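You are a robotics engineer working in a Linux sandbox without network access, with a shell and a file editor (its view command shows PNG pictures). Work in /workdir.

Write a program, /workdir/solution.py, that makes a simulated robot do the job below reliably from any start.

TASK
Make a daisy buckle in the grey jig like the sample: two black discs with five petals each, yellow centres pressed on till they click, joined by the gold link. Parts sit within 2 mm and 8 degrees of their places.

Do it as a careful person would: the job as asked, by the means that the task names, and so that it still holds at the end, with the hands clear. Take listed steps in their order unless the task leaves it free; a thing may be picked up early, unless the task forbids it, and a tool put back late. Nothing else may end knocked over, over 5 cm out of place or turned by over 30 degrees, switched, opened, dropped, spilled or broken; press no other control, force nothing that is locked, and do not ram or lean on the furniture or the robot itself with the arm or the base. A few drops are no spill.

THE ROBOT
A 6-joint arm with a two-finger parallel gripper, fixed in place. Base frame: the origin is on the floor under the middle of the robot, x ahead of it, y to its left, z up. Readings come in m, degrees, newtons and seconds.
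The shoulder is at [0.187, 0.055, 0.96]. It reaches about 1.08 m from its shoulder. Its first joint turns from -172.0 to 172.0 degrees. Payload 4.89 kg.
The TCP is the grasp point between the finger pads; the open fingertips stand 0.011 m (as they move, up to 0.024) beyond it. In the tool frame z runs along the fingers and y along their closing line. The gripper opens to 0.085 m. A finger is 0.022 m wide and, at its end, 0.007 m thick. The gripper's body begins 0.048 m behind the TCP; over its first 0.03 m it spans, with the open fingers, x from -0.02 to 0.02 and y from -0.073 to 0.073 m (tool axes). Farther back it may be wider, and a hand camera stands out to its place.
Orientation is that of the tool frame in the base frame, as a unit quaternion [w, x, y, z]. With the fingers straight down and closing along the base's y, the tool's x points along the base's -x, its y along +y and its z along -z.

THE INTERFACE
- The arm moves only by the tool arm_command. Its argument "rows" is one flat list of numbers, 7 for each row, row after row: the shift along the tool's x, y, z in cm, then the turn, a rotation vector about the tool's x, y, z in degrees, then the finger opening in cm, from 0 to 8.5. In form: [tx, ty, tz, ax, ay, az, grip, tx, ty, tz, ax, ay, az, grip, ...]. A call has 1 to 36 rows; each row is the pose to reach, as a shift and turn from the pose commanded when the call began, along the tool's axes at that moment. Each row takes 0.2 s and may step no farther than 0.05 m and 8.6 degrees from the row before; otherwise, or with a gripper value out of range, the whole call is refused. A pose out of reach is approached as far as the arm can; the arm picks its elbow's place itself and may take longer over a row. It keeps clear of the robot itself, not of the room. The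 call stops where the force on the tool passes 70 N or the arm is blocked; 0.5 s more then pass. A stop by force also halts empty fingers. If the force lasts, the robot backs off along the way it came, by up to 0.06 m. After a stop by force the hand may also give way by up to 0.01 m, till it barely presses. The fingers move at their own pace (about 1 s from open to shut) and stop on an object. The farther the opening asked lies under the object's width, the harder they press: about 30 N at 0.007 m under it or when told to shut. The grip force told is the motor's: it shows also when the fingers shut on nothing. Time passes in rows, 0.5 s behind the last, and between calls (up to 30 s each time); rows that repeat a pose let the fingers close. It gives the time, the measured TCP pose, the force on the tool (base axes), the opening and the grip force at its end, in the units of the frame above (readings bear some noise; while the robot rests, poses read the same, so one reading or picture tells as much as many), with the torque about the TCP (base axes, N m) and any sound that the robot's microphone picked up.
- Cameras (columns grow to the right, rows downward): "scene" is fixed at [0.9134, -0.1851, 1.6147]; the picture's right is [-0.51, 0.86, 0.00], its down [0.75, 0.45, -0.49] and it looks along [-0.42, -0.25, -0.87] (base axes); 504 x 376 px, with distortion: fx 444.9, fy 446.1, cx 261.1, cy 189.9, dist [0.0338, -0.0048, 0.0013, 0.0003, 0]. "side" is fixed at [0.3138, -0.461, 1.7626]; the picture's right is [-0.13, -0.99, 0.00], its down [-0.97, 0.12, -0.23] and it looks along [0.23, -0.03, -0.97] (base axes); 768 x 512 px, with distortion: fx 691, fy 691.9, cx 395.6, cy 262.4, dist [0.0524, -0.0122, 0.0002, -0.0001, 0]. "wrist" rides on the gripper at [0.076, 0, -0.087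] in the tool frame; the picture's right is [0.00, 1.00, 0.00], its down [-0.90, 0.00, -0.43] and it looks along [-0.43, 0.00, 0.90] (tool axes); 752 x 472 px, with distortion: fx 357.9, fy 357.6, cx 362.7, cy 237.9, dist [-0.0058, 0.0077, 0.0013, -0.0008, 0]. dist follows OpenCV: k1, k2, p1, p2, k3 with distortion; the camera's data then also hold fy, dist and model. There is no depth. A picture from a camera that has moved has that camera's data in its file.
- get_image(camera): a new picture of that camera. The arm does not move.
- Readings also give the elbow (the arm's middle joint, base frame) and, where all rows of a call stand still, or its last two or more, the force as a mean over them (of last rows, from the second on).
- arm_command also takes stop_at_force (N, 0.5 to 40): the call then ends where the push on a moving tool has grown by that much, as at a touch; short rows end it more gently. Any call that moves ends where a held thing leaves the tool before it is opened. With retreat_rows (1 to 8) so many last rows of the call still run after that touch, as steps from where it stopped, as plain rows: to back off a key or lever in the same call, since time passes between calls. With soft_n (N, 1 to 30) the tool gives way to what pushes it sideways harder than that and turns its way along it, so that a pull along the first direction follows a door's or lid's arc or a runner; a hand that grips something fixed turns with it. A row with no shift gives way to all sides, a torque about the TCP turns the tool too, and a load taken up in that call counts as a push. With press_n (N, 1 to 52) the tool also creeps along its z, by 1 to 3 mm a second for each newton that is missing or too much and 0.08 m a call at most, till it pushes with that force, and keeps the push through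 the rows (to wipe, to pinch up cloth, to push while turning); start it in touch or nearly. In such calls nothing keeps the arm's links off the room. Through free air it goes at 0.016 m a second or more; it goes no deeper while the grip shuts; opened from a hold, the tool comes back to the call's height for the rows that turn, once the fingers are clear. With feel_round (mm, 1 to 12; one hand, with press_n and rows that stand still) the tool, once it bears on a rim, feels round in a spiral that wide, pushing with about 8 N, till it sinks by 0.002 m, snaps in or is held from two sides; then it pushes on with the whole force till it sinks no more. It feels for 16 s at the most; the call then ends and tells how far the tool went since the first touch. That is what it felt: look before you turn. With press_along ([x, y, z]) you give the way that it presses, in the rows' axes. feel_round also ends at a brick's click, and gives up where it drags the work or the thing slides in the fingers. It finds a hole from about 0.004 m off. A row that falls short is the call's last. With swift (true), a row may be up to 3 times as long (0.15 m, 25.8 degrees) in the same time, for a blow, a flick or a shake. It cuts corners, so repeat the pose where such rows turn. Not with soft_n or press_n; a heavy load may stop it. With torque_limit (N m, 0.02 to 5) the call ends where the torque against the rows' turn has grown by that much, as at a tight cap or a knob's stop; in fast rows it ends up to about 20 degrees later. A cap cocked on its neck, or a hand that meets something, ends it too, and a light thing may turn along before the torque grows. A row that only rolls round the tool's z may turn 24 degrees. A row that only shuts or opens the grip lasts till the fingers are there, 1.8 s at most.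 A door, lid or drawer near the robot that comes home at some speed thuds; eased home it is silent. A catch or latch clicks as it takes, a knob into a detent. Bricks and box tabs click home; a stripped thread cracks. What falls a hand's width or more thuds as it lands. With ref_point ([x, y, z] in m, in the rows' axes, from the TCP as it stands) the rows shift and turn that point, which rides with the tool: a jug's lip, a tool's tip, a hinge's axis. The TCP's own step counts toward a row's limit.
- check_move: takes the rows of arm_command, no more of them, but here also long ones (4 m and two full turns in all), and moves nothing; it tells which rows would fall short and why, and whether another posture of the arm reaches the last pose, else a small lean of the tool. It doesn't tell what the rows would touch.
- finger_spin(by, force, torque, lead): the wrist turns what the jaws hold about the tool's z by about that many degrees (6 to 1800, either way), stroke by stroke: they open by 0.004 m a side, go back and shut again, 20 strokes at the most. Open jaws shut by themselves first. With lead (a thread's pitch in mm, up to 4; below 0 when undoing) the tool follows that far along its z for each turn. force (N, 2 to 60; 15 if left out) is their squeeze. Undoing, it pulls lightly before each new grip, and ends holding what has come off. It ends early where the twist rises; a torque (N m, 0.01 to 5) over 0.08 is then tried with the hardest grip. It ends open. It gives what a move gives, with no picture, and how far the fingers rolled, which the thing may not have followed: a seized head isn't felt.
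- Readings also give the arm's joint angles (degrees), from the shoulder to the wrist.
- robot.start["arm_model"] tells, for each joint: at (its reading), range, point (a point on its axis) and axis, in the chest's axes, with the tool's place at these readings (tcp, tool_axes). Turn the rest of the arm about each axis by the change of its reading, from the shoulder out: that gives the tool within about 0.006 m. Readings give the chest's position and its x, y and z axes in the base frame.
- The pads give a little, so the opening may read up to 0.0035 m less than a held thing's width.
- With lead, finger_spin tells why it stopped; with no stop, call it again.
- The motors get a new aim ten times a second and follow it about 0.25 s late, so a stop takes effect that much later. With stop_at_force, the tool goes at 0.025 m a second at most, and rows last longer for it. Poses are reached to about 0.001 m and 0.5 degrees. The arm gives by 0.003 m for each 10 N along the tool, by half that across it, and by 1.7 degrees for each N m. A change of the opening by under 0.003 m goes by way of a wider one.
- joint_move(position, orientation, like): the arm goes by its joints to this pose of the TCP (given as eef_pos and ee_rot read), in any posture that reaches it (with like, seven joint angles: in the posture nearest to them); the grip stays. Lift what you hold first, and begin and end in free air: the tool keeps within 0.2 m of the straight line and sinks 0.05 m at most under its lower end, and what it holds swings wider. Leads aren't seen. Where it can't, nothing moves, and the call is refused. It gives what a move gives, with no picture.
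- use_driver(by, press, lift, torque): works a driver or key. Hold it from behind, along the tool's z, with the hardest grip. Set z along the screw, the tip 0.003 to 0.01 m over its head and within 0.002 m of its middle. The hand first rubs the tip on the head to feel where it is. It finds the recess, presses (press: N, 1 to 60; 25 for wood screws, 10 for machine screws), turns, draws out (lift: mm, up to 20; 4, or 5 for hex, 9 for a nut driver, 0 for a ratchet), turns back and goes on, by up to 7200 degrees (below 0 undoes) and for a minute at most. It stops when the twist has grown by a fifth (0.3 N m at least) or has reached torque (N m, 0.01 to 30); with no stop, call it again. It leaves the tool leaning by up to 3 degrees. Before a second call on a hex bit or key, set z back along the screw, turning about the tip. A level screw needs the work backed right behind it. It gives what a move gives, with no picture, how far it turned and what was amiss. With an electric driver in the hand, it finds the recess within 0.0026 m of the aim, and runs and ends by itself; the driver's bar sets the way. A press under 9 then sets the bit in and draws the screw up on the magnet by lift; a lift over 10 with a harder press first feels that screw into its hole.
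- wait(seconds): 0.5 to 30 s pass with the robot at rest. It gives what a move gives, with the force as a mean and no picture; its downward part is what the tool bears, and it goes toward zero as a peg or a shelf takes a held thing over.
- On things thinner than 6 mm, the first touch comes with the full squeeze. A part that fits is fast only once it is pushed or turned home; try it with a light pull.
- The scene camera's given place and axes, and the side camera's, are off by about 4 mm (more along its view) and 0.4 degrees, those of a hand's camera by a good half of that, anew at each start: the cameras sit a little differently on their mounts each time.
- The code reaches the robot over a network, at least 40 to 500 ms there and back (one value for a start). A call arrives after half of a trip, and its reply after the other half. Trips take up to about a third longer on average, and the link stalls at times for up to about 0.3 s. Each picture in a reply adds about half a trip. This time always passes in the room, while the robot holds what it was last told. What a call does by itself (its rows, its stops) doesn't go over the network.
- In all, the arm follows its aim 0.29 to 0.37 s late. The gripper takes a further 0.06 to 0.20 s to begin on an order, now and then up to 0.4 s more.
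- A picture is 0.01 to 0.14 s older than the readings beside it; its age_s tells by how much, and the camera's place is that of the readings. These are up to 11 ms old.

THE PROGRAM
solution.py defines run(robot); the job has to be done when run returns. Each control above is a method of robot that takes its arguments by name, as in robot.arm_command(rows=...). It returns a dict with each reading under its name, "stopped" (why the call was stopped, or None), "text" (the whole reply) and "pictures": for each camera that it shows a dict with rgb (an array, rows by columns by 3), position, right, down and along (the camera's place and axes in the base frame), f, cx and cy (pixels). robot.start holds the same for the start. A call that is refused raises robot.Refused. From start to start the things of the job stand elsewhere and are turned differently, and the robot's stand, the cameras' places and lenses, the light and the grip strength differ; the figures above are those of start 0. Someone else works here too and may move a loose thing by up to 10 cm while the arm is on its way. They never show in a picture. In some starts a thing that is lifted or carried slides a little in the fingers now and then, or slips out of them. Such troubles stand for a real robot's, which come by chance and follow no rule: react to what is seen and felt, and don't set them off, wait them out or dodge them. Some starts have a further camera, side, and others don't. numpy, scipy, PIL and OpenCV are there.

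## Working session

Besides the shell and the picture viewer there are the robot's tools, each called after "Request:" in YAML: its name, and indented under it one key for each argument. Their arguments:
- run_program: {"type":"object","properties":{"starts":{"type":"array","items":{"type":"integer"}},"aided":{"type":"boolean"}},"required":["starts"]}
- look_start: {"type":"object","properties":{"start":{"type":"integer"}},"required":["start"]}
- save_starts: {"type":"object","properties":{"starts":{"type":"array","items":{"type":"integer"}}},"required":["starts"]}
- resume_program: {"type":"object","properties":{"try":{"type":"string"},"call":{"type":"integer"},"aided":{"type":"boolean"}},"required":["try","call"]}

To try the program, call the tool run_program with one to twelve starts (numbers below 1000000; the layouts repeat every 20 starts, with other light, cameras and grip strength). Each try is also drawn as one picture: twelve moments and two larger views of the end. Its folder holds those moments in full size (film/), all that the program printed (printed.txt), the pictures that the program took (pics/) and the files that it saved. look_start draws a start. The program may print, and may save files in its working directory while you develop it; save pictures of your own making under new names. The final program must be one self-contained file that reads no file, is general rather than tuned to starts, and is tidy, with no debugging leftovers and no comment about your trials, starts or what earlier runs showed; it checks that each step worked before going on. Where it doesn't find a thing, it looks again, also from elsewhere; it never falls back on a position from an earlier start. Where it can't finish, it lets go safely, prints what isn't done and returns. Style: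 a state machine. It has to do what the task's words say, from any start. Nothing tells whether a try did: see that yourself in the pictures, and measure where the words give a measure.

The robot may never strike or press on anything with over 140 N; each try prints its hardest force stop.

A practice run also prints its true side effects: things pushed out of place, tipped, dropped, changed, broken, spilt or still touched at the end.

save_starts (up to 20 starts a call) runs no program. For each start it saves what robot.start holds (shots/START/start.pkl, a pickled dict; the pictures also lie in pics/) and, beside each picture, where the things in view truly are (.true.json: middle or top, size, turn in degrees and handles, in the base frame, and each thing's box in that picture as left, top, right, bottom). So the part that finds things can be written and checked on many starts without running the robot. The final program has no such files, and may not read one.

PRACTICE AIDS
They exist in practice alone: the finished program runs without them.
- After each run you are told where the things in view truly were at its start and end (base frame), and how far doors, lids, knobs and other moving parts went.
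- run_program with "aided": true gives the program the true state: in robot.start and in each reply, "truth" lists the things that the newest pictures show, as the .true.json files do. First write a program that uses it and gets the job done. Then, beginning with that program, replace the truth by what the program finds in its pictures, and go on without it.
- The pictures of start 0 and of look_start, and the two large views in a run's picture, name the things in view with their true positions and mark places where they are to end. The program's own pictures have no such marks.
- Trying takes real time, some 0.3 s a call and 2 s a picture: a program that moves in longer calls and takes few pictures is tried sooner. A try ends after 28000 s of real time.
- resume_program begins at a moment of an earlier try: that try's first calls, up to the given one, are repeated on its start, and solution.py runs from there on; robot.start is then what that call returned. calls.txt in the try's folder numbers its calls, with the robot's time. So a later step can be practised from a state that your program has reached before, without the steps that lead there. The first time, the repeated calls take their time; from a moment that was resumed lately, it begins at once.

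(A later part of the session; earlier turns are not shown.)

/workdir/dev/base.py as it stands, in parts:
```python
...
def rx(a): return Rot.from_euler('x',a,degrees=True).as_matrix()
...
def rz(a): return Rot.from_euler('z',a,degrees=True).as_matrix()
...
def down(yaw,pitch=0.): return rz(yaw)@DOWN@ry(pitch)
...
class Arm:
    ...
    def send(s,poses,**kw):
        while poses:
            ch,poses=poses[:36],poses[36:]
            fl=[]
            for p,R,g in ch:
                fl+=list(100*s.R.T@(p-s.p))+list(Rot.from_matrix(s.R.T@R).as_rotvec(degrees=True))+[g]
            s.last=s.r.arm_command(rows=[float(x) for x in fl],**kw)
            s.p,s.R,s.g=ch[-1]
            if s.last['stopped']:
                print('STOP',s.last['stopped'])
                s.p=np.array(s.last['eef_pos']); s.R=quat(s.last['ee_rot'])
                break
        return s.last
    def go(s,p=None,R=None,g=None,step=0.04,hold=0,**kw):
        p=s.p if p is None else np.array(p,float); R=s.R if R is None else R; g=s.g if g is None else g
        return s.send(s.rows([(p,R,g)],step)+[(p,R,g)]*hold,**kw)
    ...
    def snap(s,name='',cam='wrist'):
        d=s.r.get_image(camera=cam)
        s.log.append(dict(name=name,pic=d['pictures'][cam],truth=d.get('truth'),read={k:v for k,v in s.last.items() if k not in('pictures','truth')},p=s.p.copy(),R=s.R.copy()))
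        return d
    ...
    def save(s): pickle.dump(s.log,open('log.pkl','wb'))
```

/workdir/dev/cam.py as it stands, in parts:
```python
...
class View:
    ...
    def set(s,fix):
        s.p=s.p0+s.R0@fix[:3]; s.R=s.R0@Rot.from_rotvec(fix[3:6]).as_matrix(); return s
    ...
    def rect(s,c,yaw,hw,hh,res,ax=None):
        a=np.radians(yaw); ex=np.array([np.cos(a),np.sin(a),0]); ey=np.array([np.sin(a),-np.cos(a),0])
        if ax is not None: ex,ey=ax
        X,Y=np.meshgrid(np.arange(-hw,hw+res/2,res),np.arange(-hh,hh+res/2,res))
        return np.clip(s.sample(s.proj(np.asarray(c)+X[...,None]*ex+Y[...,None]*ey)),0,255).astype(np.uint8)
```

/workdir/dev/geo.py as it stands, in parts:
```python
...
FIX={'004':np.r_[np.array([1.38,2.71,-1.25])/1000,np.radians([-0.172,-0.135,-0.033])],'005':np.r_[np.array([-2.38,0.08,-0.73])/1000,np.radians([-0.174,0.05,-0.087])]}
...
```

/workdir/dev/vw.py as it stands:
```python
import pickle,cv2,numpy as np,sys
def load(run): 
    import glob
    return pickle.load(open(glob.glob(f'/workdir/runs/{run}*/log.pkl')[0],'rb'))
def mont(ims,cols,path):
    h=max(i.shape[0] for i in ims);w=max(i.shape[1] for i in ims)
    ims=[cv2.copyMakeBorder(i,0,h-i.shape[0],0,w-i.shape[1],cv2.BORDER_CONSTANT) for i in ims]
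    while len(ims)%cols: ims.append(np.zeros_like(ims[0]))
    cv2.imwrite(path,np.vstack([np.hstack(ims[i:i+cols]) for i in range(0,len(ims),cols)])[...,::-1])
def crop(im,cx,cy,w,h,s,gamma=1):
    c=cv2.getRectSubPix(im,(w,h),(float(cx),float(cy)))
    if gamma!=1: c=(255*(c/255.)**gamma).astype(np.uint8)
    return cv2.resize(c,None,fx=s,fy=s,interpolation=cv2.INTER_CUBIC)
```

```bash
cd /workdir/dev; python3 -c "
from geo import *; from kin import *; from base import *
np.set_printoptions(suppress=True,linewidth=200,precision=2)
L=load('007')
Rtc=np.array([[0,1,0],[-0.9029,0,-0.43],[-0.43,0,0.9029]]).T
ref=None; last=None
print(L[0]['read']['joint angles'])
for e in L:
    v=View(e['pic']); Rt=v.R0@Rtc.T; u,_,vt=np.linalg.svd(Rt); Rt=u@vt; p=v.p0-Rt@[0.0755,0,-0.087]
    v.set(FIX['004']); g=v.rect([0.55,-0.45,0.75],0,0.02,0.02,0.0002)[...,1].astype(np.float32); g=cv2.GaussianBlur(g,(0,0),2)-cv2.GaussianBlur(g,(0,0),10)
    if ref is None: ref=g; r=e['p']
    Q=rz(53)
    if last is None or np.linalg.norm(p-last)>0.0003:
        print(e['name'],'cmd',Q@(e['p']-r)*1000,'cam',Q@(p-r)*1000,'read',Q@(e['read']['eef_pos']-r)*1000,Rot.from_matrix(Rt@e['R'].T).as_rotvec(degrees=True), e['read']['force'],e['read']['time'])
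    last=p
"
```

```text
[-54.1, 36.5, 0.0, 94.4, 130.7, 90.1, -54.1]
s cmd [0. 0. 0.] cam [-3.19  0.71  3.05] read [-3.26  0.83  2.7 ] [0.03 0.04 0.03] [-0.6, 0.0, 0.0] 2.7
x cmd [0.12 0.16 0.  ] cam [-1.84  0.65  2.01] read [-2.2  0.4  2.1] [ 0.03 -0.01  0.01] [-0.6, 0.7, 1.1] 7.9
x cmd [0.24 0.32 0.  ] cam [-0.99  0.4   2.12] read [-1.12  0.34  2.2 ] [ 0.01 -0.01  0.02] [0.7, 0.2, -0.1] 9.7
x cmd [0.48 0.64 0.  ] cam [-0.44  0.46  1.4 ] read [-0.26  0.32  1.3 ] [ 0.02 -0.    0.  ] [0.7, 1.0, 0.1] 13.2
x cmd [0.72 0.96 0.  ] cam [0.99 1.25 0.29] read [0.74 1.32 0.3 ] [0.02 0.01 0.02] [0.0, 0.5, -0.7] 16.8
x cmd [0.96 1.28 0.  ] cam [2.09 1.19 0.51] read [1.62 1.16 0.4 ] [ 0.01 -0.01  0.02] [-0.3, 0.3, -0.1] 20.4
x cmd [1.56 2.08 0.  ] cam [2.29 2.25 0.48] read [1.86 1.98 0.5 ] [0.01 0.02 0.01] [0.1, -0.3, 0.0] 29.6
x cmd [1.93 2.56 0.  ] cam [2.23 3.31 0.39] read [2.05 3.22 0.4 ] [0.01 0.01 0.  ] [-0.1, 0.3, -2.1] 34.9
x cmd [2.29 3.03 0.  ] cam [3.21 3.04 0.47] read [3.01 2.99 0.4 ] [0.02 0.02 0.03] [0.5, -0.6, -0.4] 40.4
x cmd [2.53 3.35 0.  ] cam [ 3.27  3.19 -0.19] read [ 2.97  2.77 -0.3 ] [ 0.01 -0.01 -0.  ] [0.3, -0.5, -0.3] 44.0
x cmd [2.77 3.67 0.  ] cam [ 2.26  3.22 -0.07] read [2.05 3.22 0.  ] [ 0.01 -0.02  0.02] [0.4, 0.1, 0.3] 47.6
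z cmd [ 2.89  3.83 -0.3 ] cam [ 3.46  3.99 -1.22] read [ 3.27  4.17 -1.3 ] [0.02 0.02 0.01] [1.0, 1.1, 1.2] 51.2
z cmd [ 2.89  3.83 -2.1 ] cam [ 3.33  4.14 -2.09] read [ 3.43  4.05 -2.2 ] [ 0.01 -0.01  0.01] [-0.3, -0.2, 0.4] 62.0
z cmd [ 2.89  3.83 -3.3 ] cam [ 3.06  3.8  -2.62] read [ 3.27  3.17 -3.2 ] [0.02 0.02 0.01] [0.9, 0.2, 0.2] 69.6
z cmd [ 2.89  3.83 -3.9 ] cam [ 3.47  3.64 -3.7 ] read [ 3.03  3.35 -3.9 ] [0.01 0.   0.01] [0.6, -0.1, -0.4] 73.2
z cmd [ 2.89  3.83 -4.2 ] cam [ 4.2   2.95 -3.71] read [ 3.67  2.37 -4.  ] [0.01 0.01 0.  ] [0.1, -0.5, 0.4] 75.1
z cmd [ 2.89  3.83 -4.8 ] cam [ 3.14  3.01 -3.81] read [ 2.63  2.65 -3.7 ] [0.   0.01 0.  ] [-0.5, 0.3, 0.3] 78.6
-z cmd [ 2.89  3.83 -3.9 ] cam [ 4.14  3.74 -3.81] read [ 3.75  3.81 -3.7 ] [0.02 0.01 0.01] [-0.3, 0.3, 0.6] 84.0
-z cmd [ 2.89  3.83 -3.6 ] cam [ 3.39  3.71 -3.3 ] read [ 2.77  3.67 -2.6 ] [ 0.03 -0.   -0.01] [0.2, -0.4, -0.9] 85.8
-z cmd [ 2.89  3.83 -2.1 ] cam [ 3.22  3.84 -2.1 ] read [ 3.03  3.85 -2.2 ] [ 0.01 -0.    0.01] [-0.2, -0.2, -0.4] 94.9
-z cmd [ 2.89  3.83 -1.2 ] cam [ 3.31  3.89 -1.1 ] read [ 3.05  3.71 -1.2 ] [ 0.   -0.   -0.01] [0.7, 0.5, 0.2] 100.3
```

```bash
cd /workdir; cat >> dev/base.py <<'E'

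def ext(w): return np.interp(w,[0,12,20,30,45,58,70,85.2],[23.9,24.1,24.0,23.6,21.7,19.6,16.1,10.9])/1000
def fine(a,p,R,tol=0.00035,n=8):
    p=np.array(p,float); a.go(p,R,step=0.01,hold=1)
    for k in range(n):
        e=np.array(a.last['eef_pos'])-p
        if np.hypot(*e[:2])<tol: break
        a.send([(p+[0.0015*(-1)**k,0.0004,0],R,a.g),(p-0.3*e,R,a.g)])
    print('fine',k,np.round(1000*(np.array(a.last['eef_pos'])-p),1))
def touch(a,d,f=3,step=0.001):
    p0=a.p.copy(); a.go(a.p-[0,0,d],step=step,stop_at_force=f)
    print('touch',a.last['eef_pos'],a.last['force'],a.last['gripper_width'],a.last['gripper_force'],[k for k in a.last if 'sound' in k or 'hear' in k])
    return a.last['eef_pos'][2]
def u(a): return np.array([np.cos(np.radians(a)),np.sin(np.radians(a)),0])
Z=np.array([0,0,1.])
E
sed -i "s/print('STOP',s.last\['stopped'\])/print('STOP',s.last['stopped'][:70])/" dev/base.py
cat > dev/e5.py <<'E'
def run(robot):
    a=Arm(robot)
    J=np.array([0.63561,-0.45973,0]); jy=90.06
    D=np.array([0.53443,-0.5820,0]); dy=-15.74
    z=0.754+ext(58)
    a.go(D+Z*0.85,down(dy),6.8); fine(a,D+Z*(z+0.012),down(dy)); a.snap('disc pre')
    fine(a,D+Z*z,down(dy),0.0007); a.go(g=5.0,hold=1); print(a.last['text'])
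    a.go(a.p+Z*0.03); a.snap('disc held')
    P=J+0.043*u(jy); R=down(jy-180)
    a.go(P+Z*a.p[2],R); fine(a,P+Z*(z+0.013),R); a.snap('disc over')
    print(touch(a,0.008)-z); a.snap('disc in'); a.go(g=6.6,hold=1); a.go(a.p+Z*0.03); a.snap('disc done')
    # petal
    Q=np.array([0.5542,-0.378,0]); qy=40.25; z=0.7535+ext(12); off=0.006
    a.go(Q+off*u(qy)+Z*0.81,down(qy),2.2); fine(a,Q+off*u(qy)+Z*(z+0.012),down(qy)); a.snap('pet pre')
    fine(a,Q+off*u(qy)+Z*z,down(qy),0.0005); a.go(g=0.7,hold=1); print(a.last['gripper_width'],a.last['gripper_force'])
    a.go(a.p+Z*0.035); a.snap('pet held')
    ry_=jy-72; S=P+(0.0171+off)*u(ry_); R=down(ry_); a.go(S+Z*a.p[2],R)
    for d in [(0,0),(0,1),(0,1.5),(0,-1),(0,-1.5),(1,0),(1.5,0),(-1,0),(-1.5,0),(0,0)]:
        T=S+(d[0]*u(ry_)+d[1]*u(ry_+90))/1000
        fine(a,T+Z*(z+0.0185),R); h=touch(a,0.008,2)-z; e=np.array(a.last['eef_pos'])-S
        print(d,'h',round(h*1000,1),'at',round(e@u(ry_)*1000,1),round(e@u(ry_+90)*1000,1))
        a.snap('pet %s'%(d,))
    a.go(g=1.6,hold=1); a.go(a.p+Z*0.02); a.snap('pet done')
    # centre
    C=np.array([0.628,-0.348,0]); z=0.7585+ext(13)
    a.go(C+Z*0.81,down(-30),2.2); fine(a,C+Z*z,down(-30)); a.snap('c pre'); a.go(g=0.6,hold=1); print(a.last['gripper_width'],a.last['gripper_force'])
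    a.go(a.p+Z*0.035); a.snap('c held'); a.go(P+Z*a.p[2]); fine(a,P+Z*(z+0.024),a.R); a.snap('c over')
    print(touch(a,0.012,3)-z); a.snap('c touch')
    for i in range(10):
        a.go(a.p-Z*0.001,hold=2); print(round(a.last['eef_pos'][2]-z,4),a.last['force'],[l for l in a.last['text'].split('\n') if 'click' in l or 'sound' in l])
        if a.last['force'][2]>25: break
    a.snap('c pressed')
    a.go(a.p+Z*0.003);a.go(g=2.0,hold=1); a.go(a.p+Z*0.02); a.snap('c done')
    a.save()
E
cat dev/base.py dev/e5.py > solution.py
```

```text
(no output)
```

Request:
run_program:
  starts: [0]
  aided: true

```text
start 0: the program ran to its end; ended at 218 s after 149 calls; force stops 0; side effects: none; picture: runs/008_start0/film.png
truly, at the start (base frame, m): black buckle disc middle [0.539, -0.584, 0.757], turned -16.0 degrees; white petal middle [0.517, -0.172, 0.761], turned 140.0 degrees; white petal middle [0.498, -0.246, 0.761], turned 128.0 degrees; white petal middle [0.505, -0.294, 0.761], turned 32.0 degrees; white petal middle [0.48, -0.4, 0.755], turned -38.0 degrees; white petal middle [0.549, -0.144, 0.761], turned 14.0 degrees; black buckle disc middle [0.636, -0.62, 0.757], turned -90.0 degrees; white petal middle [0.555, -0.192, 0.761], turned 10.0 degrees; white petal middle [0.585, -0.268, 0.761], turned 90.0 degrees; white petal middle [0.554, -0.378, 0.755], turned 41.0 degrees; white petal middle [0.695, -0.182, 0.755], turned 151.0 degrees; white petal middle [0.694, -0.229, 0.755], turned 90.0 degrees; gold link middle [0.477, -0.482, 0.754], turned 128.0 degrees; yellow daisy centre middle [0.707, -0.264, 0.756], turned 98.0 degrees; yellow daisy centre middle [0.628, -0.348, 0.756], turned -2.0 degrees; petal tile middle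 [0.559, -0.216, 0.753], turned -81.0 degrees
truly, at the end (base frame, m): black buckle disc middle [0.636, -0.422, 0.765], turned -90.0 degrees; white petal middle [0.517, -0.172, 0.761], turned 140.0 degrees; white petal middle [0.498, -0.246, 0.761], turned 128.0 degrees; white petal middle [0.505, -0.294, 0.761], turned 32.0 degrees; white petal middle [0.48, -0.4, 0.755], turned -38.0 degrees; white petal middle [0.549, -0.144, 0.761], turned 14.0 degrees; black buckle disc middle [0.636, -0.62, 0.757], turned -90.0 degrees; white petal middle [0.555, -0.192, 0.761], turned 10.0 degrees; white petal middle [0.585, -0.268, 0.761], turned 90.0 degrees; white petal middle [0.652, -0.411, 0.769], turned 15.0 degrees; white petal middle [0.695, -0.182, 0.755], turned 151.0 degrees; white petal middle [0.694, -0.229, 0.755], turned 90.0 degrees; gold link middle [0.477, -0.482, 0.754], turned 128.0 degrees; yellow daisy centre middle [0.707, -0.264, 0.756], turned 98.0 degrees; yellow daisy centre middle [0.628, -0.348, 0.756], turned -4.0 degrees; bead jar lid middle [0.75, -0.352, 0.816], turned 82.0 degrees
truly, parts that move: dial turns from 0 (shut) to 355 (open) degrees: 0 at the start, 0 to 0 on the way, 0 at the end
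 [ 0.  -0.3 -0.8]
0.0121 14.3
fine 2 [0.1 0.3 0.4]
STOP stopped in row 6: the force on the tool changed by as much as was aske
touch [0.658, -0.41, 0.7931] [-0.5, 1.1, -0.8] 0.0121 14.5 []
(0, 0) h 15.5 at 0.3 -0.6
fine 0 [-0.3  0.1  0.1]
STOP stopped in row 6: the force on the tool changed by as much as was aske
touch [0.6575, -0.4093, 0.7931] [-0.5, 0.0, 0.1] 0.0121 14.9 []
(0, 1) h 15.5 at 0.1 0.3
fine 7 [-0.9  1.  -1. ]
STOP stopped in row 6: the force on the tool changed by as much as was aske
touch [0.657, -0.4076, 0.7937] [-0.4, 0.1, -0.9] 0.0121 14.5 []
(0, 1.5) h 16.1 at 0.1 2.0
fine 2 [ 0.1  0.3 -1.1]
STOP stopped in row 4: the force on the tool changed by as much as was aske
touch [0.6568, -0.4105, 0.7932] [-0.6, 1.3, 0.6] 0.0121 15.0 []
(0, -1) h 15.6 at -1.0 -0.7
fine 0 [ 0.  -0.2 -0.2]
STOP stopped in row 5: the force on the tool changed by as much as was aske
touch [0.659, -0.4106, 0.7935] [0.7, -0.5, 0.3] 0.0121 14.7 []
(0, -1.5) h 15.9 at 1.1 -1.4
fine 7 [-0.9  0.2  0.5]
STOP stopped in row 7: the force on the tool changed by as much as was aske
touch [0.6579, -0.4088, 0.7932] [0.3, 0.2, -0.5] 0.0121 14.1 []
(1, 0) h 15.6 at 0.6 0.6
fine 3 [0.  0.2 0.4]
STOP stopped in row 6: the force on the tool changed by as much as was aske
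touch [0.6579, -0.4085, 0.7931] [0.4, 0.0, 0.7] 0.0121 14.5 []
(1.5, 0) h 15.5 at 0.7 0.9
fine 7 [ 0.5 -0.4  0.2]
STOP stopped in row 8: the force on the tool changed by as much as was aske
touch [0.6578, -0.4098, 0.7911] [-0.3, -0.4, 0.7] 0.0121 14.8 []
(-1, 0) h 13.5 at 0.2 -0.3
fine 7 [-0.1  0.2  0.5]
STOP stopped in row 6: the force on the tool changed by as much as was aske
touch [0.6552, -0.4105, 0.7933] [0.0, 0.2, -0.2] 0.0121 14.6 []
(-1.5, 0) h 15.7 at -2.5 -0.2
fine 7 [ 0.3 -0.1  0.7]
STOP stopped in row 8: the force on the tool changed by as much as was aske
touch [0.6581, -0.4105, 0.7914] [-1.0, 0.3, 0.1] 0.0121 14.5 []
(0, 0) h 13.8 at 0.3 -1.1
fine 7 [-1.2  0.8  0.1]
0.0073 2.6
STOP stopped in row 1: the held thing left the tool; the commanded pose is 
fine 2 [ 0.1 -0.3  1.4]
STOP stopped in row 12: the force on the tool changed by as much as was ask
touch [0.635, -0.4171, 0.7979] [0.3, -0.2, 0.9] 0.0055 0.1 []
0.015312500000000062
0.0152 [-0.4, -1.0, 0.9] []
0.0151 [-0.1, 0.3, 4.7] []
0.0151 [0.1, -0.5, 5.0] []
0.0149 [-0.5, 0.9, 6.6] []
0.0148 [-1.5, 0.7, 8.9] []
0.0148 [-1.8, 1.5, 9.7] []
0.0143 [-2.6, 2.2, 13.2] []
0.0142 [-3.8, 2.6, 15.4] []
0.0139 [-3.6, 2.3, 17.1] []
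0.0137 [-5.2, 1.6, 19.6] []
```

```bash
cd /workdir/dev; cat ../runs/008*/printed.txt | grep -v STOP | tail -n +12| cut -c1-150; python3 -c "
from vw import *
L=load('008'); print([e['name'] for e in L])
mont([crop(e['pic']['rgb'],363,290,300,220,1.25,0.7) for e in L[:8]+L[16:]],4,'../v/a.png')
"
```

```text
elbow: [0.2212, -0.2768, 1.2417]
joints allow a turn about the tool's z of: [220.0, -130.0]
chest position: [0.0001, 0.0, 0.9602]
chest axes: [[1.0, 0.0, 0.0], [0.0, 1.0, -0.0001], [0.0, 0.0001, 1.0]]
fine 4 [-0.2 -0.1  0. ]
touch [0.6356, -0.4162, 0.7848] [-0.5, -0.9, 0.8] 0.0582 29.4 []
0.011200000000000099
fine 2 [-0.1 -0.2  0.8]
fine 2 [ 0.  -0.3 -0.8]
0.0121 14.3
fine 2 [0.1 0.3 0.4]
touch [0.658, -0.41, 0.7931] [-0.5, 1.1, -0.8] 0.0121 14.5 []
(0, 0) h 15.5 at 0.3 -0.6
fine 0 [-0.3  0.1  0.1]
touch [0.6575, -0.4093, 0.7931] [-0.5, 0.0, 0.1] 0.0121 14.9 []
(0, 1) h 15.5 at 0.1 0.3
fine 7 [-0.9  1.  -1. ]
touch [0.657, -0.4076, 0.7937] [-0.4, 0.1, -0.9] 0.0121 14.5 []
(0, 1.5) h 16.1 at 0.1 2.0
fine 2 [ 0.1  0.3 -1.1]
touch [0.6568, -0.4105, 0.7932] [-0.6, 1.3, 0.6] 0.0121 15.0 []
(0, -1) h 15.6 at -1.0 -0.7
fine 0 [ 0.  -0.2 -0.2]
touch [0.659, -0.4106, 0.7935] [0.7, -0.5, 0.3] 0.0121 14.7 []
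(0, -1.5) h 15.9 at 1.1 -1.4
fine 7 [-0.9  0.2  0.5]
touch [0.6579, -0.4088, 0.7932] [0.3, 0.2, -0.5] 0.0121 14.1 []
(1, 0) h 15.6 at 0.6 0.6
fine 3 [0.  0.2 0.4]
touch [0.6579, -0.4085, 0.7931] [0.4, 0.0, 0.7] 0.0121 14.5 []
(1.5, 0) h 15.5 at 0.7 0.9
fine 7 [ 0.5 -0.4  0.2]
touch [0.6578, -0.4098, 0.7911] [-0.3, -0.4, 0.7] 0.0121 14.8 []
(-1, 0) h 13.5 at 0.2 -0.3
fine 7 [-0.1  0.2  0.5]
touch [0.6552, -0.4105, 0.7933] [0.0, 0.2, -0.2] 0.0121 14.6 []
(-1.5, 0) h 15.7 at -2.5 -0.2
fine 7 [ 0.3 -0.1  0.7]
touch [0.6581, -0.4105, 0.7914] [-1.0, 0.3, 0.1] 0.0121 14.5 []
(0, 0) h 13.8 at 0.3 -1.1
fine 7 [-1.2  0.8  0.1]
0.0073 2.6
fine 2 [ 0.1 -0.3  1.4]
touch [0.635, -0.4171, 0.7979] [0.3, -0.2, 0.9] 0.0055 0.1 []
0.015312500000000062
0.0152 [-0.4, -1.0, 0.9] []
0.0151 [-0.1, 0.3, 4.7] []
0.0151 [0.1, -0.5, 5.0] []
0.0149 [-0.5, 0.9, 6.6] []
0.0148 [-1.5, 0.7, 8.9] []
0.0148 [-1.8, 1.5, 9.7] []
0.0143 [-2.6, 2.2, 13.2] []
0.0142 [-3.8, 2.6, 15.4] []
0.0139 [-3.6, 2.3, 17.1] []
0.0137 [-5.2, 1.6, 19.6] []
['disc pre', 'disc held', 'disc over', 'disc in', 'disc done', 'pet pre', 'pet held', 'pet (0, 0)', 'pet (0, 1)', 'pet (0, 1.5)', 'pet (0, -1)', 'pet (0, -1.5)', 'pet (1, 0)', 'pet (1.5, 0)', 'pet (-1, 0)', 'pet (-1.5, 0)', 'pet (0, 0)', 'pet done', 'c pre', 'c held', 'c over', 'c touch', 'c pressed', 'c done']
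```

View /workdir/v/a.png

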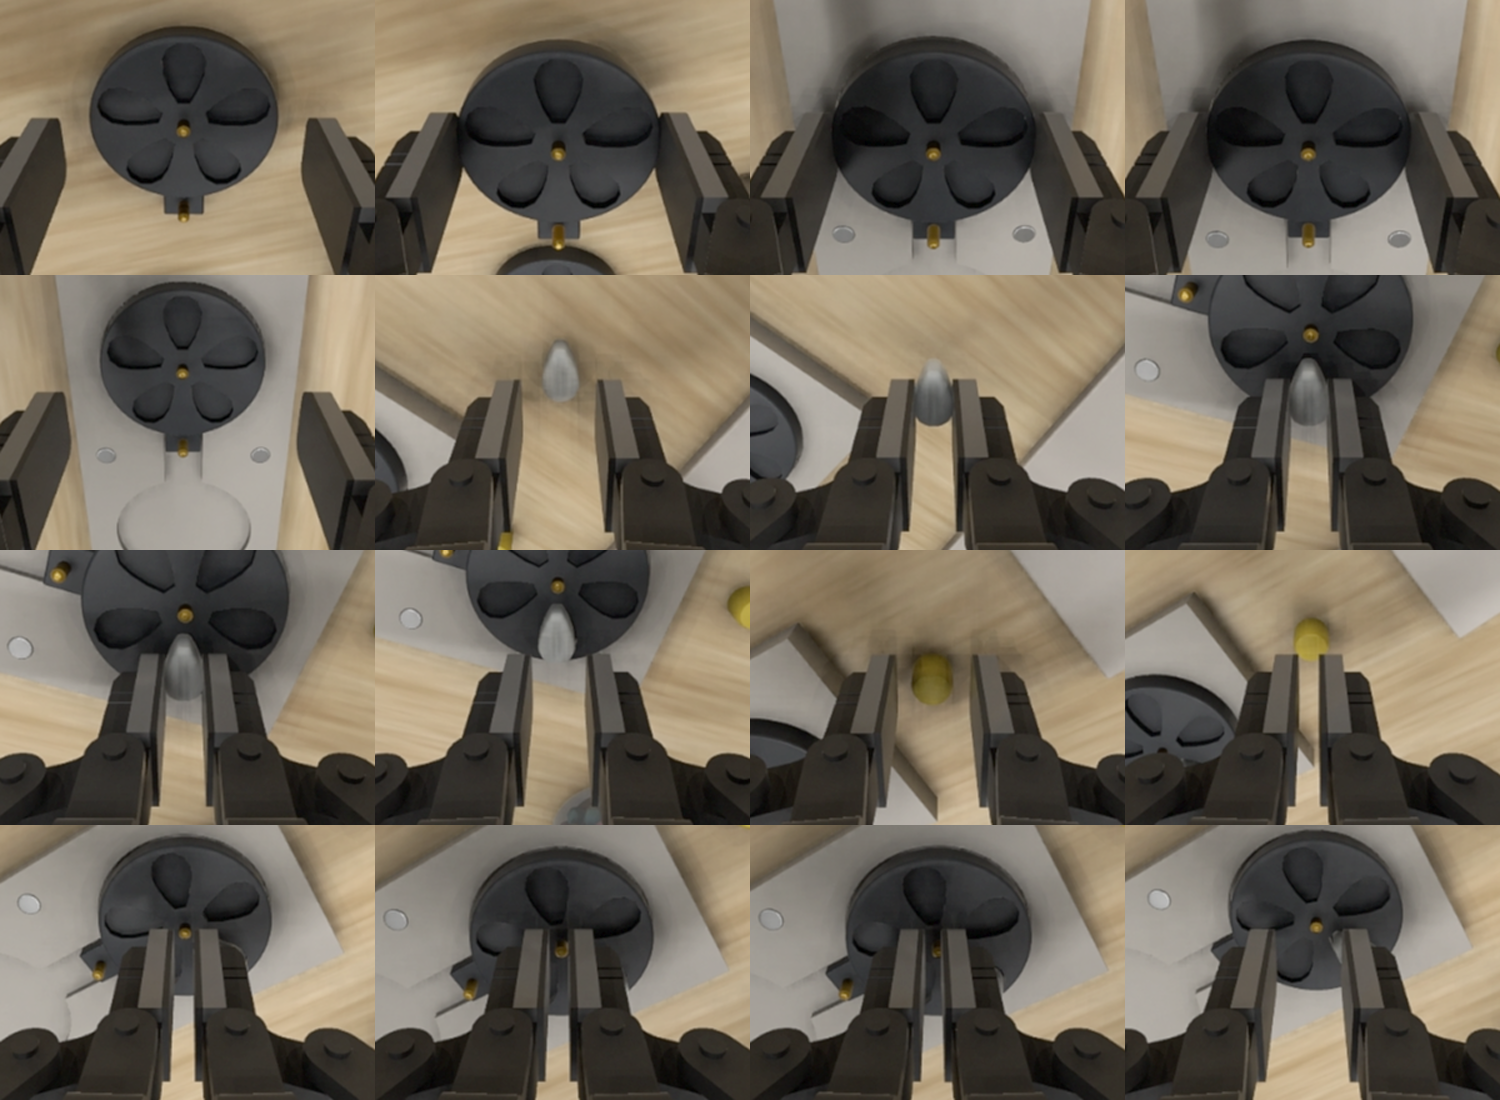

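```bash
cd /workdir/dev; python3 -c "
from geo import *; from kin import *; from base import *
np.set_printoptions(suppress=True,linewidth=200,precision=2)
rec=pickle.load(open('../runs/006_start0/rec.pkl','rb'))
def uniq(P):
    o=[P[0]]
    for p in P[1:]:
        if np.linalg.norm(p-o[-1])>0.35: o.append(p)
    return np.array(o)
A=uniq(np.array([r[3]['eef_pos'] for r in rec[:53]])*1000); B=uniq(np.array([r[3]['eef_pos'] for r in rec])*1000)
C=uniq(np.array([e['pic']['position'] for e in load('007')])*1000)
for nm,P in (('A',A),('B',B),('C',C)):
    k=np.arange(-1.5,1.5,0.004); KX,KY=np.meshgrid(k,k[k>=0])
    F=np.abs(sum(np.exp(2j*np.pi*(KX*p[0]+KY*p[1])) for p in P))/len(P); F[np.hypot(KX,KY)<0.6]=0
    print(nm,len(P))
    for i in range(4):
        j=np.unravel_index(F.argmax(),F.shape); print('  ',F[j].round(2),(1/np.hypot(KX[j],KY[j])).round(3),np.degrees(np.arctan2(KY[j],KX[j])).round(1)); F[np.hypot(KX-KX[j],KY-KY[j])<0.15]=0
    k=np.arange(0.6,1.5,0.002); F=np.abs(np.exp(2j*np.pi*k[:,None]*P[:,2]).mean(1)); print('  z',F.max().round(2),1/k[F.argmax()])
"; grep -v STOP ../runs/008*/printed.txt | head -3
```

```text
A 33
   0.74 0.983 119.2
   0.6 0.713 77.2
   0.56 1.042 32.2
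   0.47 0.856 120.0
  z 0.61 0.9363295880149808
B 75
   0.5 0.961 119.7
   0.46 1.143 121.7
   0.45 1.049 34.2
   0.42 0.703 77.5
  z 0.39 0.9920634920634916
C 21
   0.72 1.01 122.8
   0.66 0.96 31.5
   0.62 1.088 130.8
   0.62 0.922 116.3
  z 0.6 0.8431703204047215
fine 2 [-0.  -0.1  0.5]
fine 2 [0.1 0.1 0. ]
time: 16.2
```

```bash
cd /workdir; cat > dev/e6.py <<'E'
def run(robot):
    a=Arm(robot); rec=[]
    def note(tag): rec.append((tag,a.p.copy(),a.R.copy(),np.array(a.last['eef_pos']),a.last['time']))
    rng=np.random.default_rng(int(1e4*a.p[2]))
    P=np.array([0.6,-0.45,0.9]) if a.p[0]<0.36 else np.array([0.6,0.0,0.9])
    a.go(P,down(0),hold=3)
    for i in range(9):
      for mode in range(4):
        p=P+rng.uniform(-.01,.01,3); R=down(rng.uniform(-3,3))
        a.go(p,R,hold=2); note('a')
        m=np.array(a.last['eef_pos'])
        if mode==0: a.go(m-[0,0,0.004])
        if mode==1: a.go(p-[0,0,0.004])
        if mode==2: a.go(m-[0,0,0.004],step=0.002,stop_at_force=5)
        if mode==3: a.go(m,R@rx(1))
        note('m%d'%mode)
    pickle.dump(rec,open('rec.pkl','wb'))
E
cat dev/base.py dev/e6.py > solution.py
```

```text
(no output)
```

Request:
run_program:
  starts: [0,4,6]

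```text
start 0: the program ran to its end; ended at 110 s after 73 calls; force stops 0; side effects: none; picture: runs/009_start0/film.png
truly, at the start (base frame, m): black buckle disc middle [0.539, -0.584, 0.757], turned -16.0 degrees; white petal middle [0.517, -0.172, 0.761], turned 140.0 degrees; white petal middle [0.498, -0.246, 0.761], turned 128.0 degrees; white petal middle [0.505, -0.294, 0.761], turned 32.0 degrees; white petal middle [0.48, -0.4, 0.755], turned -38.0 degrees; white petal middle [0.549, -0.144, 0.761], turned 14.0 degrees; black buckle disc middle [0.636, -0.62, 0.757], turned -90.0 degrees; white petal middle [0.555, -0.192, 0.761], turned 10.0 degrees; white petal middle [0.585, -0.268, 0.761], turned 90.0 degrees; white petal middle [0.554, -0.378, 0.755], turned 41.0 degrees; white petal middle [0.695, -0.182, 0.755], turned 151.0 degrees; white petal middle [0.694, -0.229, 0.755], turned 90.0 degrees; gold link middle [0.477, -0.482, 0.754], turned 128.0 degrees; yellow daisy centre middle [0.707, -0.264, 0.756], turned 98.0 degrees; yellow daisy centre middle [0.628, -0.348, 0.756], turned -2.0 degrees; petal tile middle [0.559, -0.216, 0.753], turned -81.0 degrees
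truly, at the end (base frame, m): black buckle disc middle [0.539, -0.584, 0.757], turned -16.0 degrees; white petal middle [0.517, -0.172, 0.761], turned 140.0 degrees; white petal middle [0.498, -0.246, 0.761], turned 128.0 degrees; white petal middle [0.505, -0.294, 0.761], turned 32.0 degrees; white petal middle [0.48, -0.4, 0.755], turned -38.0 degrees; white petal middle [0.549, -0.144, 0.761], turned 14.0 degrees; black buckle disc middle [0.636, -0.62, 0.757], turned -90.0 degrees; white petal middle [0.555, -0.192, 0.761], turned 10.0 degrees; white petal middle [0.585, -0.268, 0.761], turned 90.0 degrees; white petal middle [0.554, -0.378, 0.755], turned 41.0 degrees; white petal middle [0.695, -0.182, 0.755], turned 151.0 degrees; white petal middle [0.694, -0.229, 0.755], turned 90.0 degrees; gold link middle [0.477, -0.482, 0.754], turned 128.0 degrees; yellow daisy centre middle [0.707, -0.264, 0.756], turned 98.0 degrees; yellow daisy centre middle [0.628, -0.348, 0.756], turned -2.0 degrees; bead jar lid middle [0.75, -0.352, 0.816], turned 82.0 degrees

start 4: the program ran to its end; ended at 88 s after 73 calls; force stops 0; side effects: none; picture: runs/009_start4/film.png
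truly, at the start (base frame, m): black buckle disc middle [0.606, -0.522, 0.757], turned 159.0 degrees; white petal middle [0.651, -0.059, 0.755], turned -36.0 degrees; white petal middle [0.574, -0.145, 0.755], turned 48.0 degrees; white petal middle [0.651, -0.207, 0.761], turned -104.0 degrees; white petal middle [0.651, -0.286, 0.761], turned 48.0 degrees; white petal middle [0.695, -0.107, 0.761], turned 120.0 degrees; black buckle disc middle [0.717, -0.558, 0.757], turned -64.0 degrees; white petal middle [0.673, -0.164, 0.761], turned -77.0 degrees; white petal middle [0.689, -0.214, 0.761], turned 13.0 degrees; white petal middle [0.707, -0.269, 0.761], turned -56.0 degrees; white petal middle [0.755, -0.003, 0.755], turned 156.0 degrees; white petal middle [0.741, -0.166, 0.761], turned 4.0 degrees; gold link middle [0.658, -0.407, 0.754], turned -80.0 degrees; yellow daisy centre middle [0.797, -0.14, 0.756], turned 90.0 degrees; yellow daisy centre middle [0.798, -0.234, 0.756], turned 118.0 degrees; gift box lid middle [0.865, 0.075, 0.756], turned 76.0 degrees
truly, at the end (base frame, m): black buckle disc middle [0.606, -0.522, 0.757], turned 159.0 degrees; white petal middle [0.651, -0.059, 0.755], turned -36.0 degrees; white petal middle [0.574, -0.145, 0.755], turned 48.0 degrees; white petal middle [0.651, -0.207, 0.761], turned -104.0 degrees; white petal middle [0.651, -0.286, 0.761], turned 48.0 degrees; white petal middle [0.695, -0.107, 0.761], turned 120.0 degrees; black buckle disc middle [0.717, -0.558, 0.757], turned -64.0 degrees; white petal middle [0.673, -0.164, 0.761], turned -77.0 degrees; white petal middle [0.689, -0.214, 0.761], turned 13.0 degrees; white petal middle [0.707, -0.269, 0.761], turned -56.0 degrees; white petal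 middle [0.755, -0.003, 0.755], turned 156.0 degrees; white petal middle [0.741, -0.166, 0.761], turned 4.0 degrees; gold link middle [0.658, -0.407, 0.754], turned -80.0 degrees; yellow daisy centre middle [0.797, -0.14, 0.756], turned 90.0 degrees; yellow daisy centre middle [0.798, -0.234, 0.756], turned 118.0 degrees; petal tile middle [0.69, -0.19, 0.753], turned -88.0 degrees

start 6: the program ran to its end; ended at 84 s after 73 calls; force stops 0; side effects: none; picture: runs/009_start6/film.png
truly, at the start (base frame, m): black buckle disc middle [0.46, -0.406, 0.757], turned 28.0 degrees; white petal middle [0.459, 0.001, 0.755], turned -79.0 degrees; white petal middle [0.413, -0.097, 0.755], turned 51.0 degrees; white petal middle [0.482, -0.258, 0.755], turned -100.0 degrees; white petal middle [0.486, -0.171, 0.761], turned 46.0 degrees; white petal middle [0.56, -0.054, 0.761], turned 3.0 degrees; black buckle disc middle [0.519, -0.514, 0.757], turned -81.0 degrees; white petal middle [0.528, -0.077, 0.761], turned -78.0 degrees; white petal middle [0.569, -0.161, 0.761], turned 113.0 degrees; white petal middle [0.564, -0.218, 0.761], turned 140.0 degrees; white petal middle [0.595, -0.022, 0.759], turned 88.0 degrees; white petal middle [0.595, -0.082, 0.761], turned -37.0 degrees; gold link middle [0.434, -0.303, 0.754], turned 46.0 degrees; yellow daisy centre middle [0.653, -0.161, 0.756], turned -113.0 degrees; yellow daisy centre middle [0.62, -0.264, 0.756], turned 109.0 degrees; gift box lid middle [0.715, 0.125, 0.756], turned 76.0 degrees
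truly, at the end (base frame, m): black buckle disc middle [0.46, -0.406, 0.757], turned 28.0 degrees; white petal middle [0.459, 0.001, 0.755], turned -79.0 degrees; white petal middle [0.413, -0.097, 0.755], turned 51.0 degrees; white petal middle [0.482, -0.258, 0.755], turned -100.0 degrees; white petal middle [0.486, -0.171, 0.761], turned 46.0 degrees; white petal middle [0.56, -0.054, 0.761], turned 3.0 degrees; black buckle disc middle [0.519, -0.514, 0.757], turned -81.0 degrees; white petal middle [0.528, -0.077, 0.761], turned -78.0 degrees; white petal middle [0.569, -0.161, 0.761], turned 113.0 degrees; white petal middle [0.564, -0.218, 0.761], turned 140.0 degrees; white petal middle [0.595, -0.022, 0.759], turned 88.0 degrees; white petal middle [0.595, -0.082, 0.761], turned -37.0 degrees; gold link middle [0.434, -0.303, 0.754], turned 46.0 degrees; yellow daisy centre middle [0.653, -0.161, 0.756], turned -113.0 degrees; yellow daisy centre middle [0.62, -0.264, 0.756], turned 109.0 degrees; petal tile middle [0.556, -0.126, 0.753], turned -93.0 degrees
```

```bash
cd /workdir/dev; ls -l --time-style=full-iso ../runs/*/rec.pkl; python3 -c "
from base import *; import glob
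np.set_printoptions(suppress=True,linewidth=200,precision=1)
for f in sorted(glob.glob('../runs/*/rec.pkl'))[1:]:
    rec=pickle.load(open(f,'rb')); print(f)
    Q=rz(-30)
    print('arrive sd',np.std([Q@(r[3]-r[1])*1000 for r in rec if r[0]=='a'],0)*10,np.mean([Q@(r[3]-r[1])*1000 for r in rec if r[0]=='a'],0))
    for m in range(4):
        print(m,*[(Q@(rec[i][3]-rec[i-1][3])*1000)[:2] for i in range(len(rec)) if rec[i][0]=='m%d'%m])
    P=np.array([r[3] for r in rec if r[0]=='a'])*1000
    k=np.arange(-1.2,1.2,0.004); KX,KY=np.meshgrid(k,k[k>=0])
    F=np.abs(sum(np.exp(2j*np.pi*(KX*p[0]+KY*p[1])) for p in P))/len(P); F[np.hypot(KX,KY)<0.6]=0
    for i in range(3):
        j=np.unravel_index(F.argmax(),F.shape); print('  ',F[j].round(2),(1/np.hypot(KX[j],KY[j])).round(3),np.degrees(np.arctan2(KY[j],KX[j])).round(1)); F[np.hypot(KX-KX[j],KY-KY[j])<0.15]=0
    k=np.arange(0.6,1.5,0.002); F=np.abs(np.exp(2j*np.pi*k[:,None]*P[:,2]).mean(1)); print('  z',F.max().round(2),1/k[F.argmax()])
"
```

```text
-rw-r--r-- 1 agent agent 151586 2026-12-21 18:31:37.536896898 +0000 ../runs/006_start0/rec.pkl
-rw-r--r-- 1 agent agent  16504 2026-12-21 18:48:43.812282633 +0000 ../runs/009_start0/rec.pkl
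-rw-r--r-- 1 agent agent  16504 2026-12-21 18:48:29.674865188 +0000 ../runs/009_start4/rec.pkl
-rw-r--r-- 1 agent agent  16504 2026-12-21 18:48:26.820931683 +0000 ../runs/009_start6/rec.pkl
../runs/009_start0/rec.pkl
arrive sd [8.8 8.3 9.5] [-0.   0.2  0.2]
0 [0.2 1.6] [-0.8 -1. ] [0.  0.1] [ 0.2 -1.2] [-0.2 -1.1] [-0.8  0.1] [0.9 0. ] [-0.1  0.5] [1.1 0.7]
1 [-1.1 -1.2] [1. 1.] [-0.  -0.2] [0.1 1. ] [ 0.7 -0. ] [ 0.1 -0. ] [-0.1 -0.6] [1. 1.] [-0.1 -0.9]
2 [-0.  -0.2] [-0.1  0. ] [0.3 0.3] [0.2 0.1] [-0.9 -0.5] [-0.2  0.1] [-0.  -0.8] [1.1 0.2] [ 0.9 -0.3]
3 [-0.1 -0.5] [-0.   0.1] [-1.1  1. ] [0.1 0.2] [-1.9  0.4] [-1.  0.] [0.8 0.6] [1.  0.9] [-0.   0.1]
   0.54 1.071 146.2
   0.5 1.653 65.0
   0.47 1.086 55.6
  z 0.34 0.7716049382716045
../runs/009_start4/rec.pkl
arrive sd [7.5 6.4 7.8] [-0.5 -0.4  0.4]
0 [-1.4 -0.7] [-0.3 -1.2] [-1.  -0.7] [-0.2 -0.2] [-0.1  0. ] [-0.8 -0.2] [-1.   0.2] [-0.9 -0.8] [-1.  -0.9]
1 [ 0.1 -0.3] [-0.2 -0.1] [0.2 0.1] [-0.1 -0.1] [ 0.3 -0.1] [-1.1 -0.7] [-0.1  0. ] [ 1.2 -0.6] [-0.2  0. ]
2 [-1.1  0.3] [ 0.2 -1. ] [-0.1  0.3] [-0.2  0.1] [-0.1 -0.9] [-0.1 -0.8] [-1.3 -0.6] [1.  0.2] [-0.1 -0. ]
3 [-0.2 -0.2] [ 0.1 -0.9] [0.4 1.1] [0.3 0.1] [-1.  -1.1] [-0.1  0. ] [-0.9  0.1] [-1.  0.] [0.  0.1]
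   0.48 1.02 152.8
   0.47 1.557 149.3
   0.45 1.149 160.4
  z 0.33 1.3850415512465373
../runs/009_start6/rec.pkl
arrive sd [7.6 9.1 9. ] [-0.  -0.6  0.3]
0 [0.1 0.2] [0.6 0.3] [0.1 0.1] [-0.7 -1.2] [ 0.1 -0.3] [0.1 0.1] [-0.7 -0.3] [ 1.3 -0.7] [-0.6 -2. ]
1 [0.2 0.2] [-1.  -0.2] [-0.2  1.2] [-0.  -0.1] [-0.2  0.2] [0.1 1. ] [-0.2 -0.7] [1.  0.3] [-0.1  0.9]
2 [0.1 0.3] [-0.1 -0.3] [ 0.1 -0.8] [-1.9 -0.3] [ 1. -0.] [-0.5 -0.2] [ 0.2 -0.2] [ 0.3 -1.2] [-0.   0.1]
3 [-0.2 -0.1] [-0.6 -1. ] [ 0.2 -0.8] [-0.6 -1.2] [ 0.4 -0.8] [-0.   0.1] [ 1.3 -0.5] [-0.8 -1.2] [0. 0.]
   0.5 0.967 41.7
   0.49 1.476 49.1
   0.49 0.733 36.3
  z 0.31 0.6775067750677503
```

```bash
cd /workdir; cat > dev/e6.py <<'E'
def run(robot):
    a=Arm(robot); rec=[]
    def note(tag): rec.append((tag,a.p.copy(),a.R.copy(),np.array(a.last['eef_pos']),a.last['time'],a.last['text']))
    rng=np.random.default_rng(int(1e4*a.p[2]))
    first=a.p[0]<0.36
    P=np.array([0.6,-0.45,0.95]) if first else np.array([0.6,0.0,0.95])
    a.go(P,down(0),2.0,hold=3)
    for i in range(7):
      for mode in ((0,1,2) if first else (3,4,5)):
        p=P+rng.uniform(-.01,.01,3); R=down(rng.uniform(-3,3))
        a.go(p,R,2.0,hold=2); note('a')
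        m=np.array(a.last['eef_pos'])
        if mode==0: a.go(press_n=3); note('m0'); a.p=np.array(a.last['eef_pos'])
        if mode==1:
            q=Rot.from_matrix(R).as_quat(); a.p=m-[0,0,0.004]
            try: a.last=robot.joint_move(position=a.p.tolist(),orientation=[float(q[3]),*map(float,q[:3])],like=a.last['joint angles'])
            except robot.Refused as e: print(e); a.p=p
        if mode==2: a.go(g=1.0)
        if mode==3: a.go(p-[0,0,0.004],soft_n=5)
        if mode==4: a.go(p-[0,0,0.004],swift=True)
        if mode==5: a.go(p-[0,0,0.0001],hold=8)
        if mode: note('m%d'%mode)
    pickle.dump(rec,open('rec.pkl','wb'))
E
cat dev/base.py dev/e6.py > solution.py
```

```text
(no output)
```

Request:
run_program:
  starts: [0,4]

```text
start 0: the program ran to its end; ended at 66 s after 43 calls; force stops 0; side effects: none; picture: runs/010_start0/film.png
truly, at the start (base frame, m): black buckle disc middle [0.539, -0.584, 0.757], turned -16.0 degrees; white petal middle [0.517, -0.172, 0.761], turned 140.0 degrees; white petal middle [0.498, -0.246, 0.761], turned 128.0 degrees; white petal middle [0.505, -0.294, 0.761], turned 32.0 degrees; white petal middle [0.48, -0.4, 0.755], turned -38.0 degrees; white petal middle [0.549, -0.144, 0.761], turned 14.0 degrees; black buckle disc middle [0.636, -0.62, 0.757], turned -90.0 degrees; white petal middle [0.555, -0.192, 0.761], turned 10.0 degrees; white petal middle [0.585, -0.268, 0.761], turned 90.0 degrees; white petal middle [0.554, -0.378, 0.755], turned 41.0 degrees; white petal middle [0.695, -0.182, 0.755], turned 151.0 degrees; white petal middle [0.694, -0.229, 0.755], turned 90.0 degrees; gold link middle [0.477, -0.482, 0.754], turned 128.0 degrees; yellow daisy centre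 middle [0.707, -0.264, 0.756], turned 98.0 degrees; yellow daisy centre middle [0.628, -0.348, 0.756], turned -2.0 degrees; petal tile middle [0.559, -0.216, 0.753], turned -81.0 degrees
truly, at the end (base frame, m): black buckle disc middle [0.539, -0.584, 0.757], turned -16.0 degrees; white petal middle [0.517, -0.172, 0.761], turned 140.0 degrees; white petal middle [0.498, -0.246, 0.761], turned 128.0 degrees; white petal middle [0.505, -0.294, 0.761], turned 32.0 degrees; white petal middle [0.48, -0.4, 0.755], turned -38.0 degrees; white petal middle [0.549, -0.144, 0.761], turned 14.0 degrees; black buckle disc middle [0.636, -0.62, 0.757], turned -90.0 degrees; white petal middle [0.555, -0.192, 0.761], turned 10.0 degrees; white petal middle [0.585, -0.268, 0.761], turned 90.0 degrees; white petal middle [0.554, -0.378, 0.755], turned 41.0 degrees; white petal middle [0.695, -0.182, 0.755], turned 151.0 degrees; white petal middle [0.694, -0.229, 0.755], turned 90.0 degrees; gold link middle [0.477, -0.482, 0.754], turned 128.0 degrees; yellow daisy centre middle [0.707, -0.264, 0.756], turned 98.0 degrees; yellow daisy centre middle [0.628, -0.348, 0.756], turned -2.0 degrees; bead jar lid middle [0.75, -0.352, 0.816], turned 82.0 degrees

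start 4: the program ran to its end; ended at 62 s after 43 calls; force stops 0; side effects: none; picture: runs/010_start4/film.png
truly, at the start (base frame, m): black buckle disc middle [0.606, -0.522, 0.757], turned 159.0 degrees; white petal middle [0.651, -0.059, 0.755], turned -36.0 degrees; white petal middle [0.574, -0.145, 0.755], turned 48.0 degrees; white petal middle [0.651, -0.207, 0.761], turned -104.0 degrees; white petal middle [0.651, -0.286, 0.761], turned 48.0 degrees; white petal middle [0.695, -0.107, 0.761], turned 120.0 degrees; black buckle disc middle [0.717, -0.558, 0.757], turned -64.0 degrees; white petal middle [0.673, -0.164, 0.761], turned -77.0 degrees; white petal middle [0.689, -0.214, 0.761], turned 13.0 degrees; white petal middle [0.707, -0.269, 0.761], turned -56.0 degrees; white petal middle [0.755, -0.003, 0.755], turned 156.0 degrees; white petal middle [0.741, -0.166, 0.761], turned 4.0 degrees; gold link middle [0.658, -0.407, 0.754], turned -80.0 degrees; yellow daisy centre middle [0.797, -0.14, 0.756], turned 90.0 degrees; yellow daisy centre middle [0.798, -0.234, 0.756], turned 118.0 degrees; gift box lid middle [0.865, 0.075, 0.756], turned 76.0 degrees
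truly, at the end (base frame, m): black buckle disc middle [0.606, -0.522, 0.757], turned 159.0 degrees; white petal middle [0.651, -0.059, 0.755], turned -36.0 degrees; white petal middle [0.574, -0.145, 0.755], turned 48.0 degrees; white petal middle [0.651, -0.207, 0.761], turned -104.0 degrees; white petal middle [0.651, -0.286, 0.761], turned 48.0 degrees; white petal middle [0.695, -0.107, 0.761], turned 120.0 degrees; black buckle disc middle [0.717, -0.558, 0.757], turned -64.0 degrees; white petal middle [0.673, -0.164, 0.761], turned -77.0 degrees; white petal middle [0.689, -0.214, 0.761], turned 13.0 degrees; white petal middle [0.707, -0.269, 0.761], turned -56.0 degrees; white petal middle [0.755, -0.003, 0.755], turned 156.0 degrees; white petal middle [0.741, -0.166, 0.761], turned 4.0 degrees; gold link middle [0.658, -0.407, 0.754], turned -80.0 degrees; yellow daisy centre middle [0.797, -0.14, 0.756], turned 90.0 degrees; yellow daisy centre middle [0.798, -0.234, 0.756], turned 118.0 degrees; petal tile middle [0.69, -0.19, 0.753], turned -88.0 degrees
```

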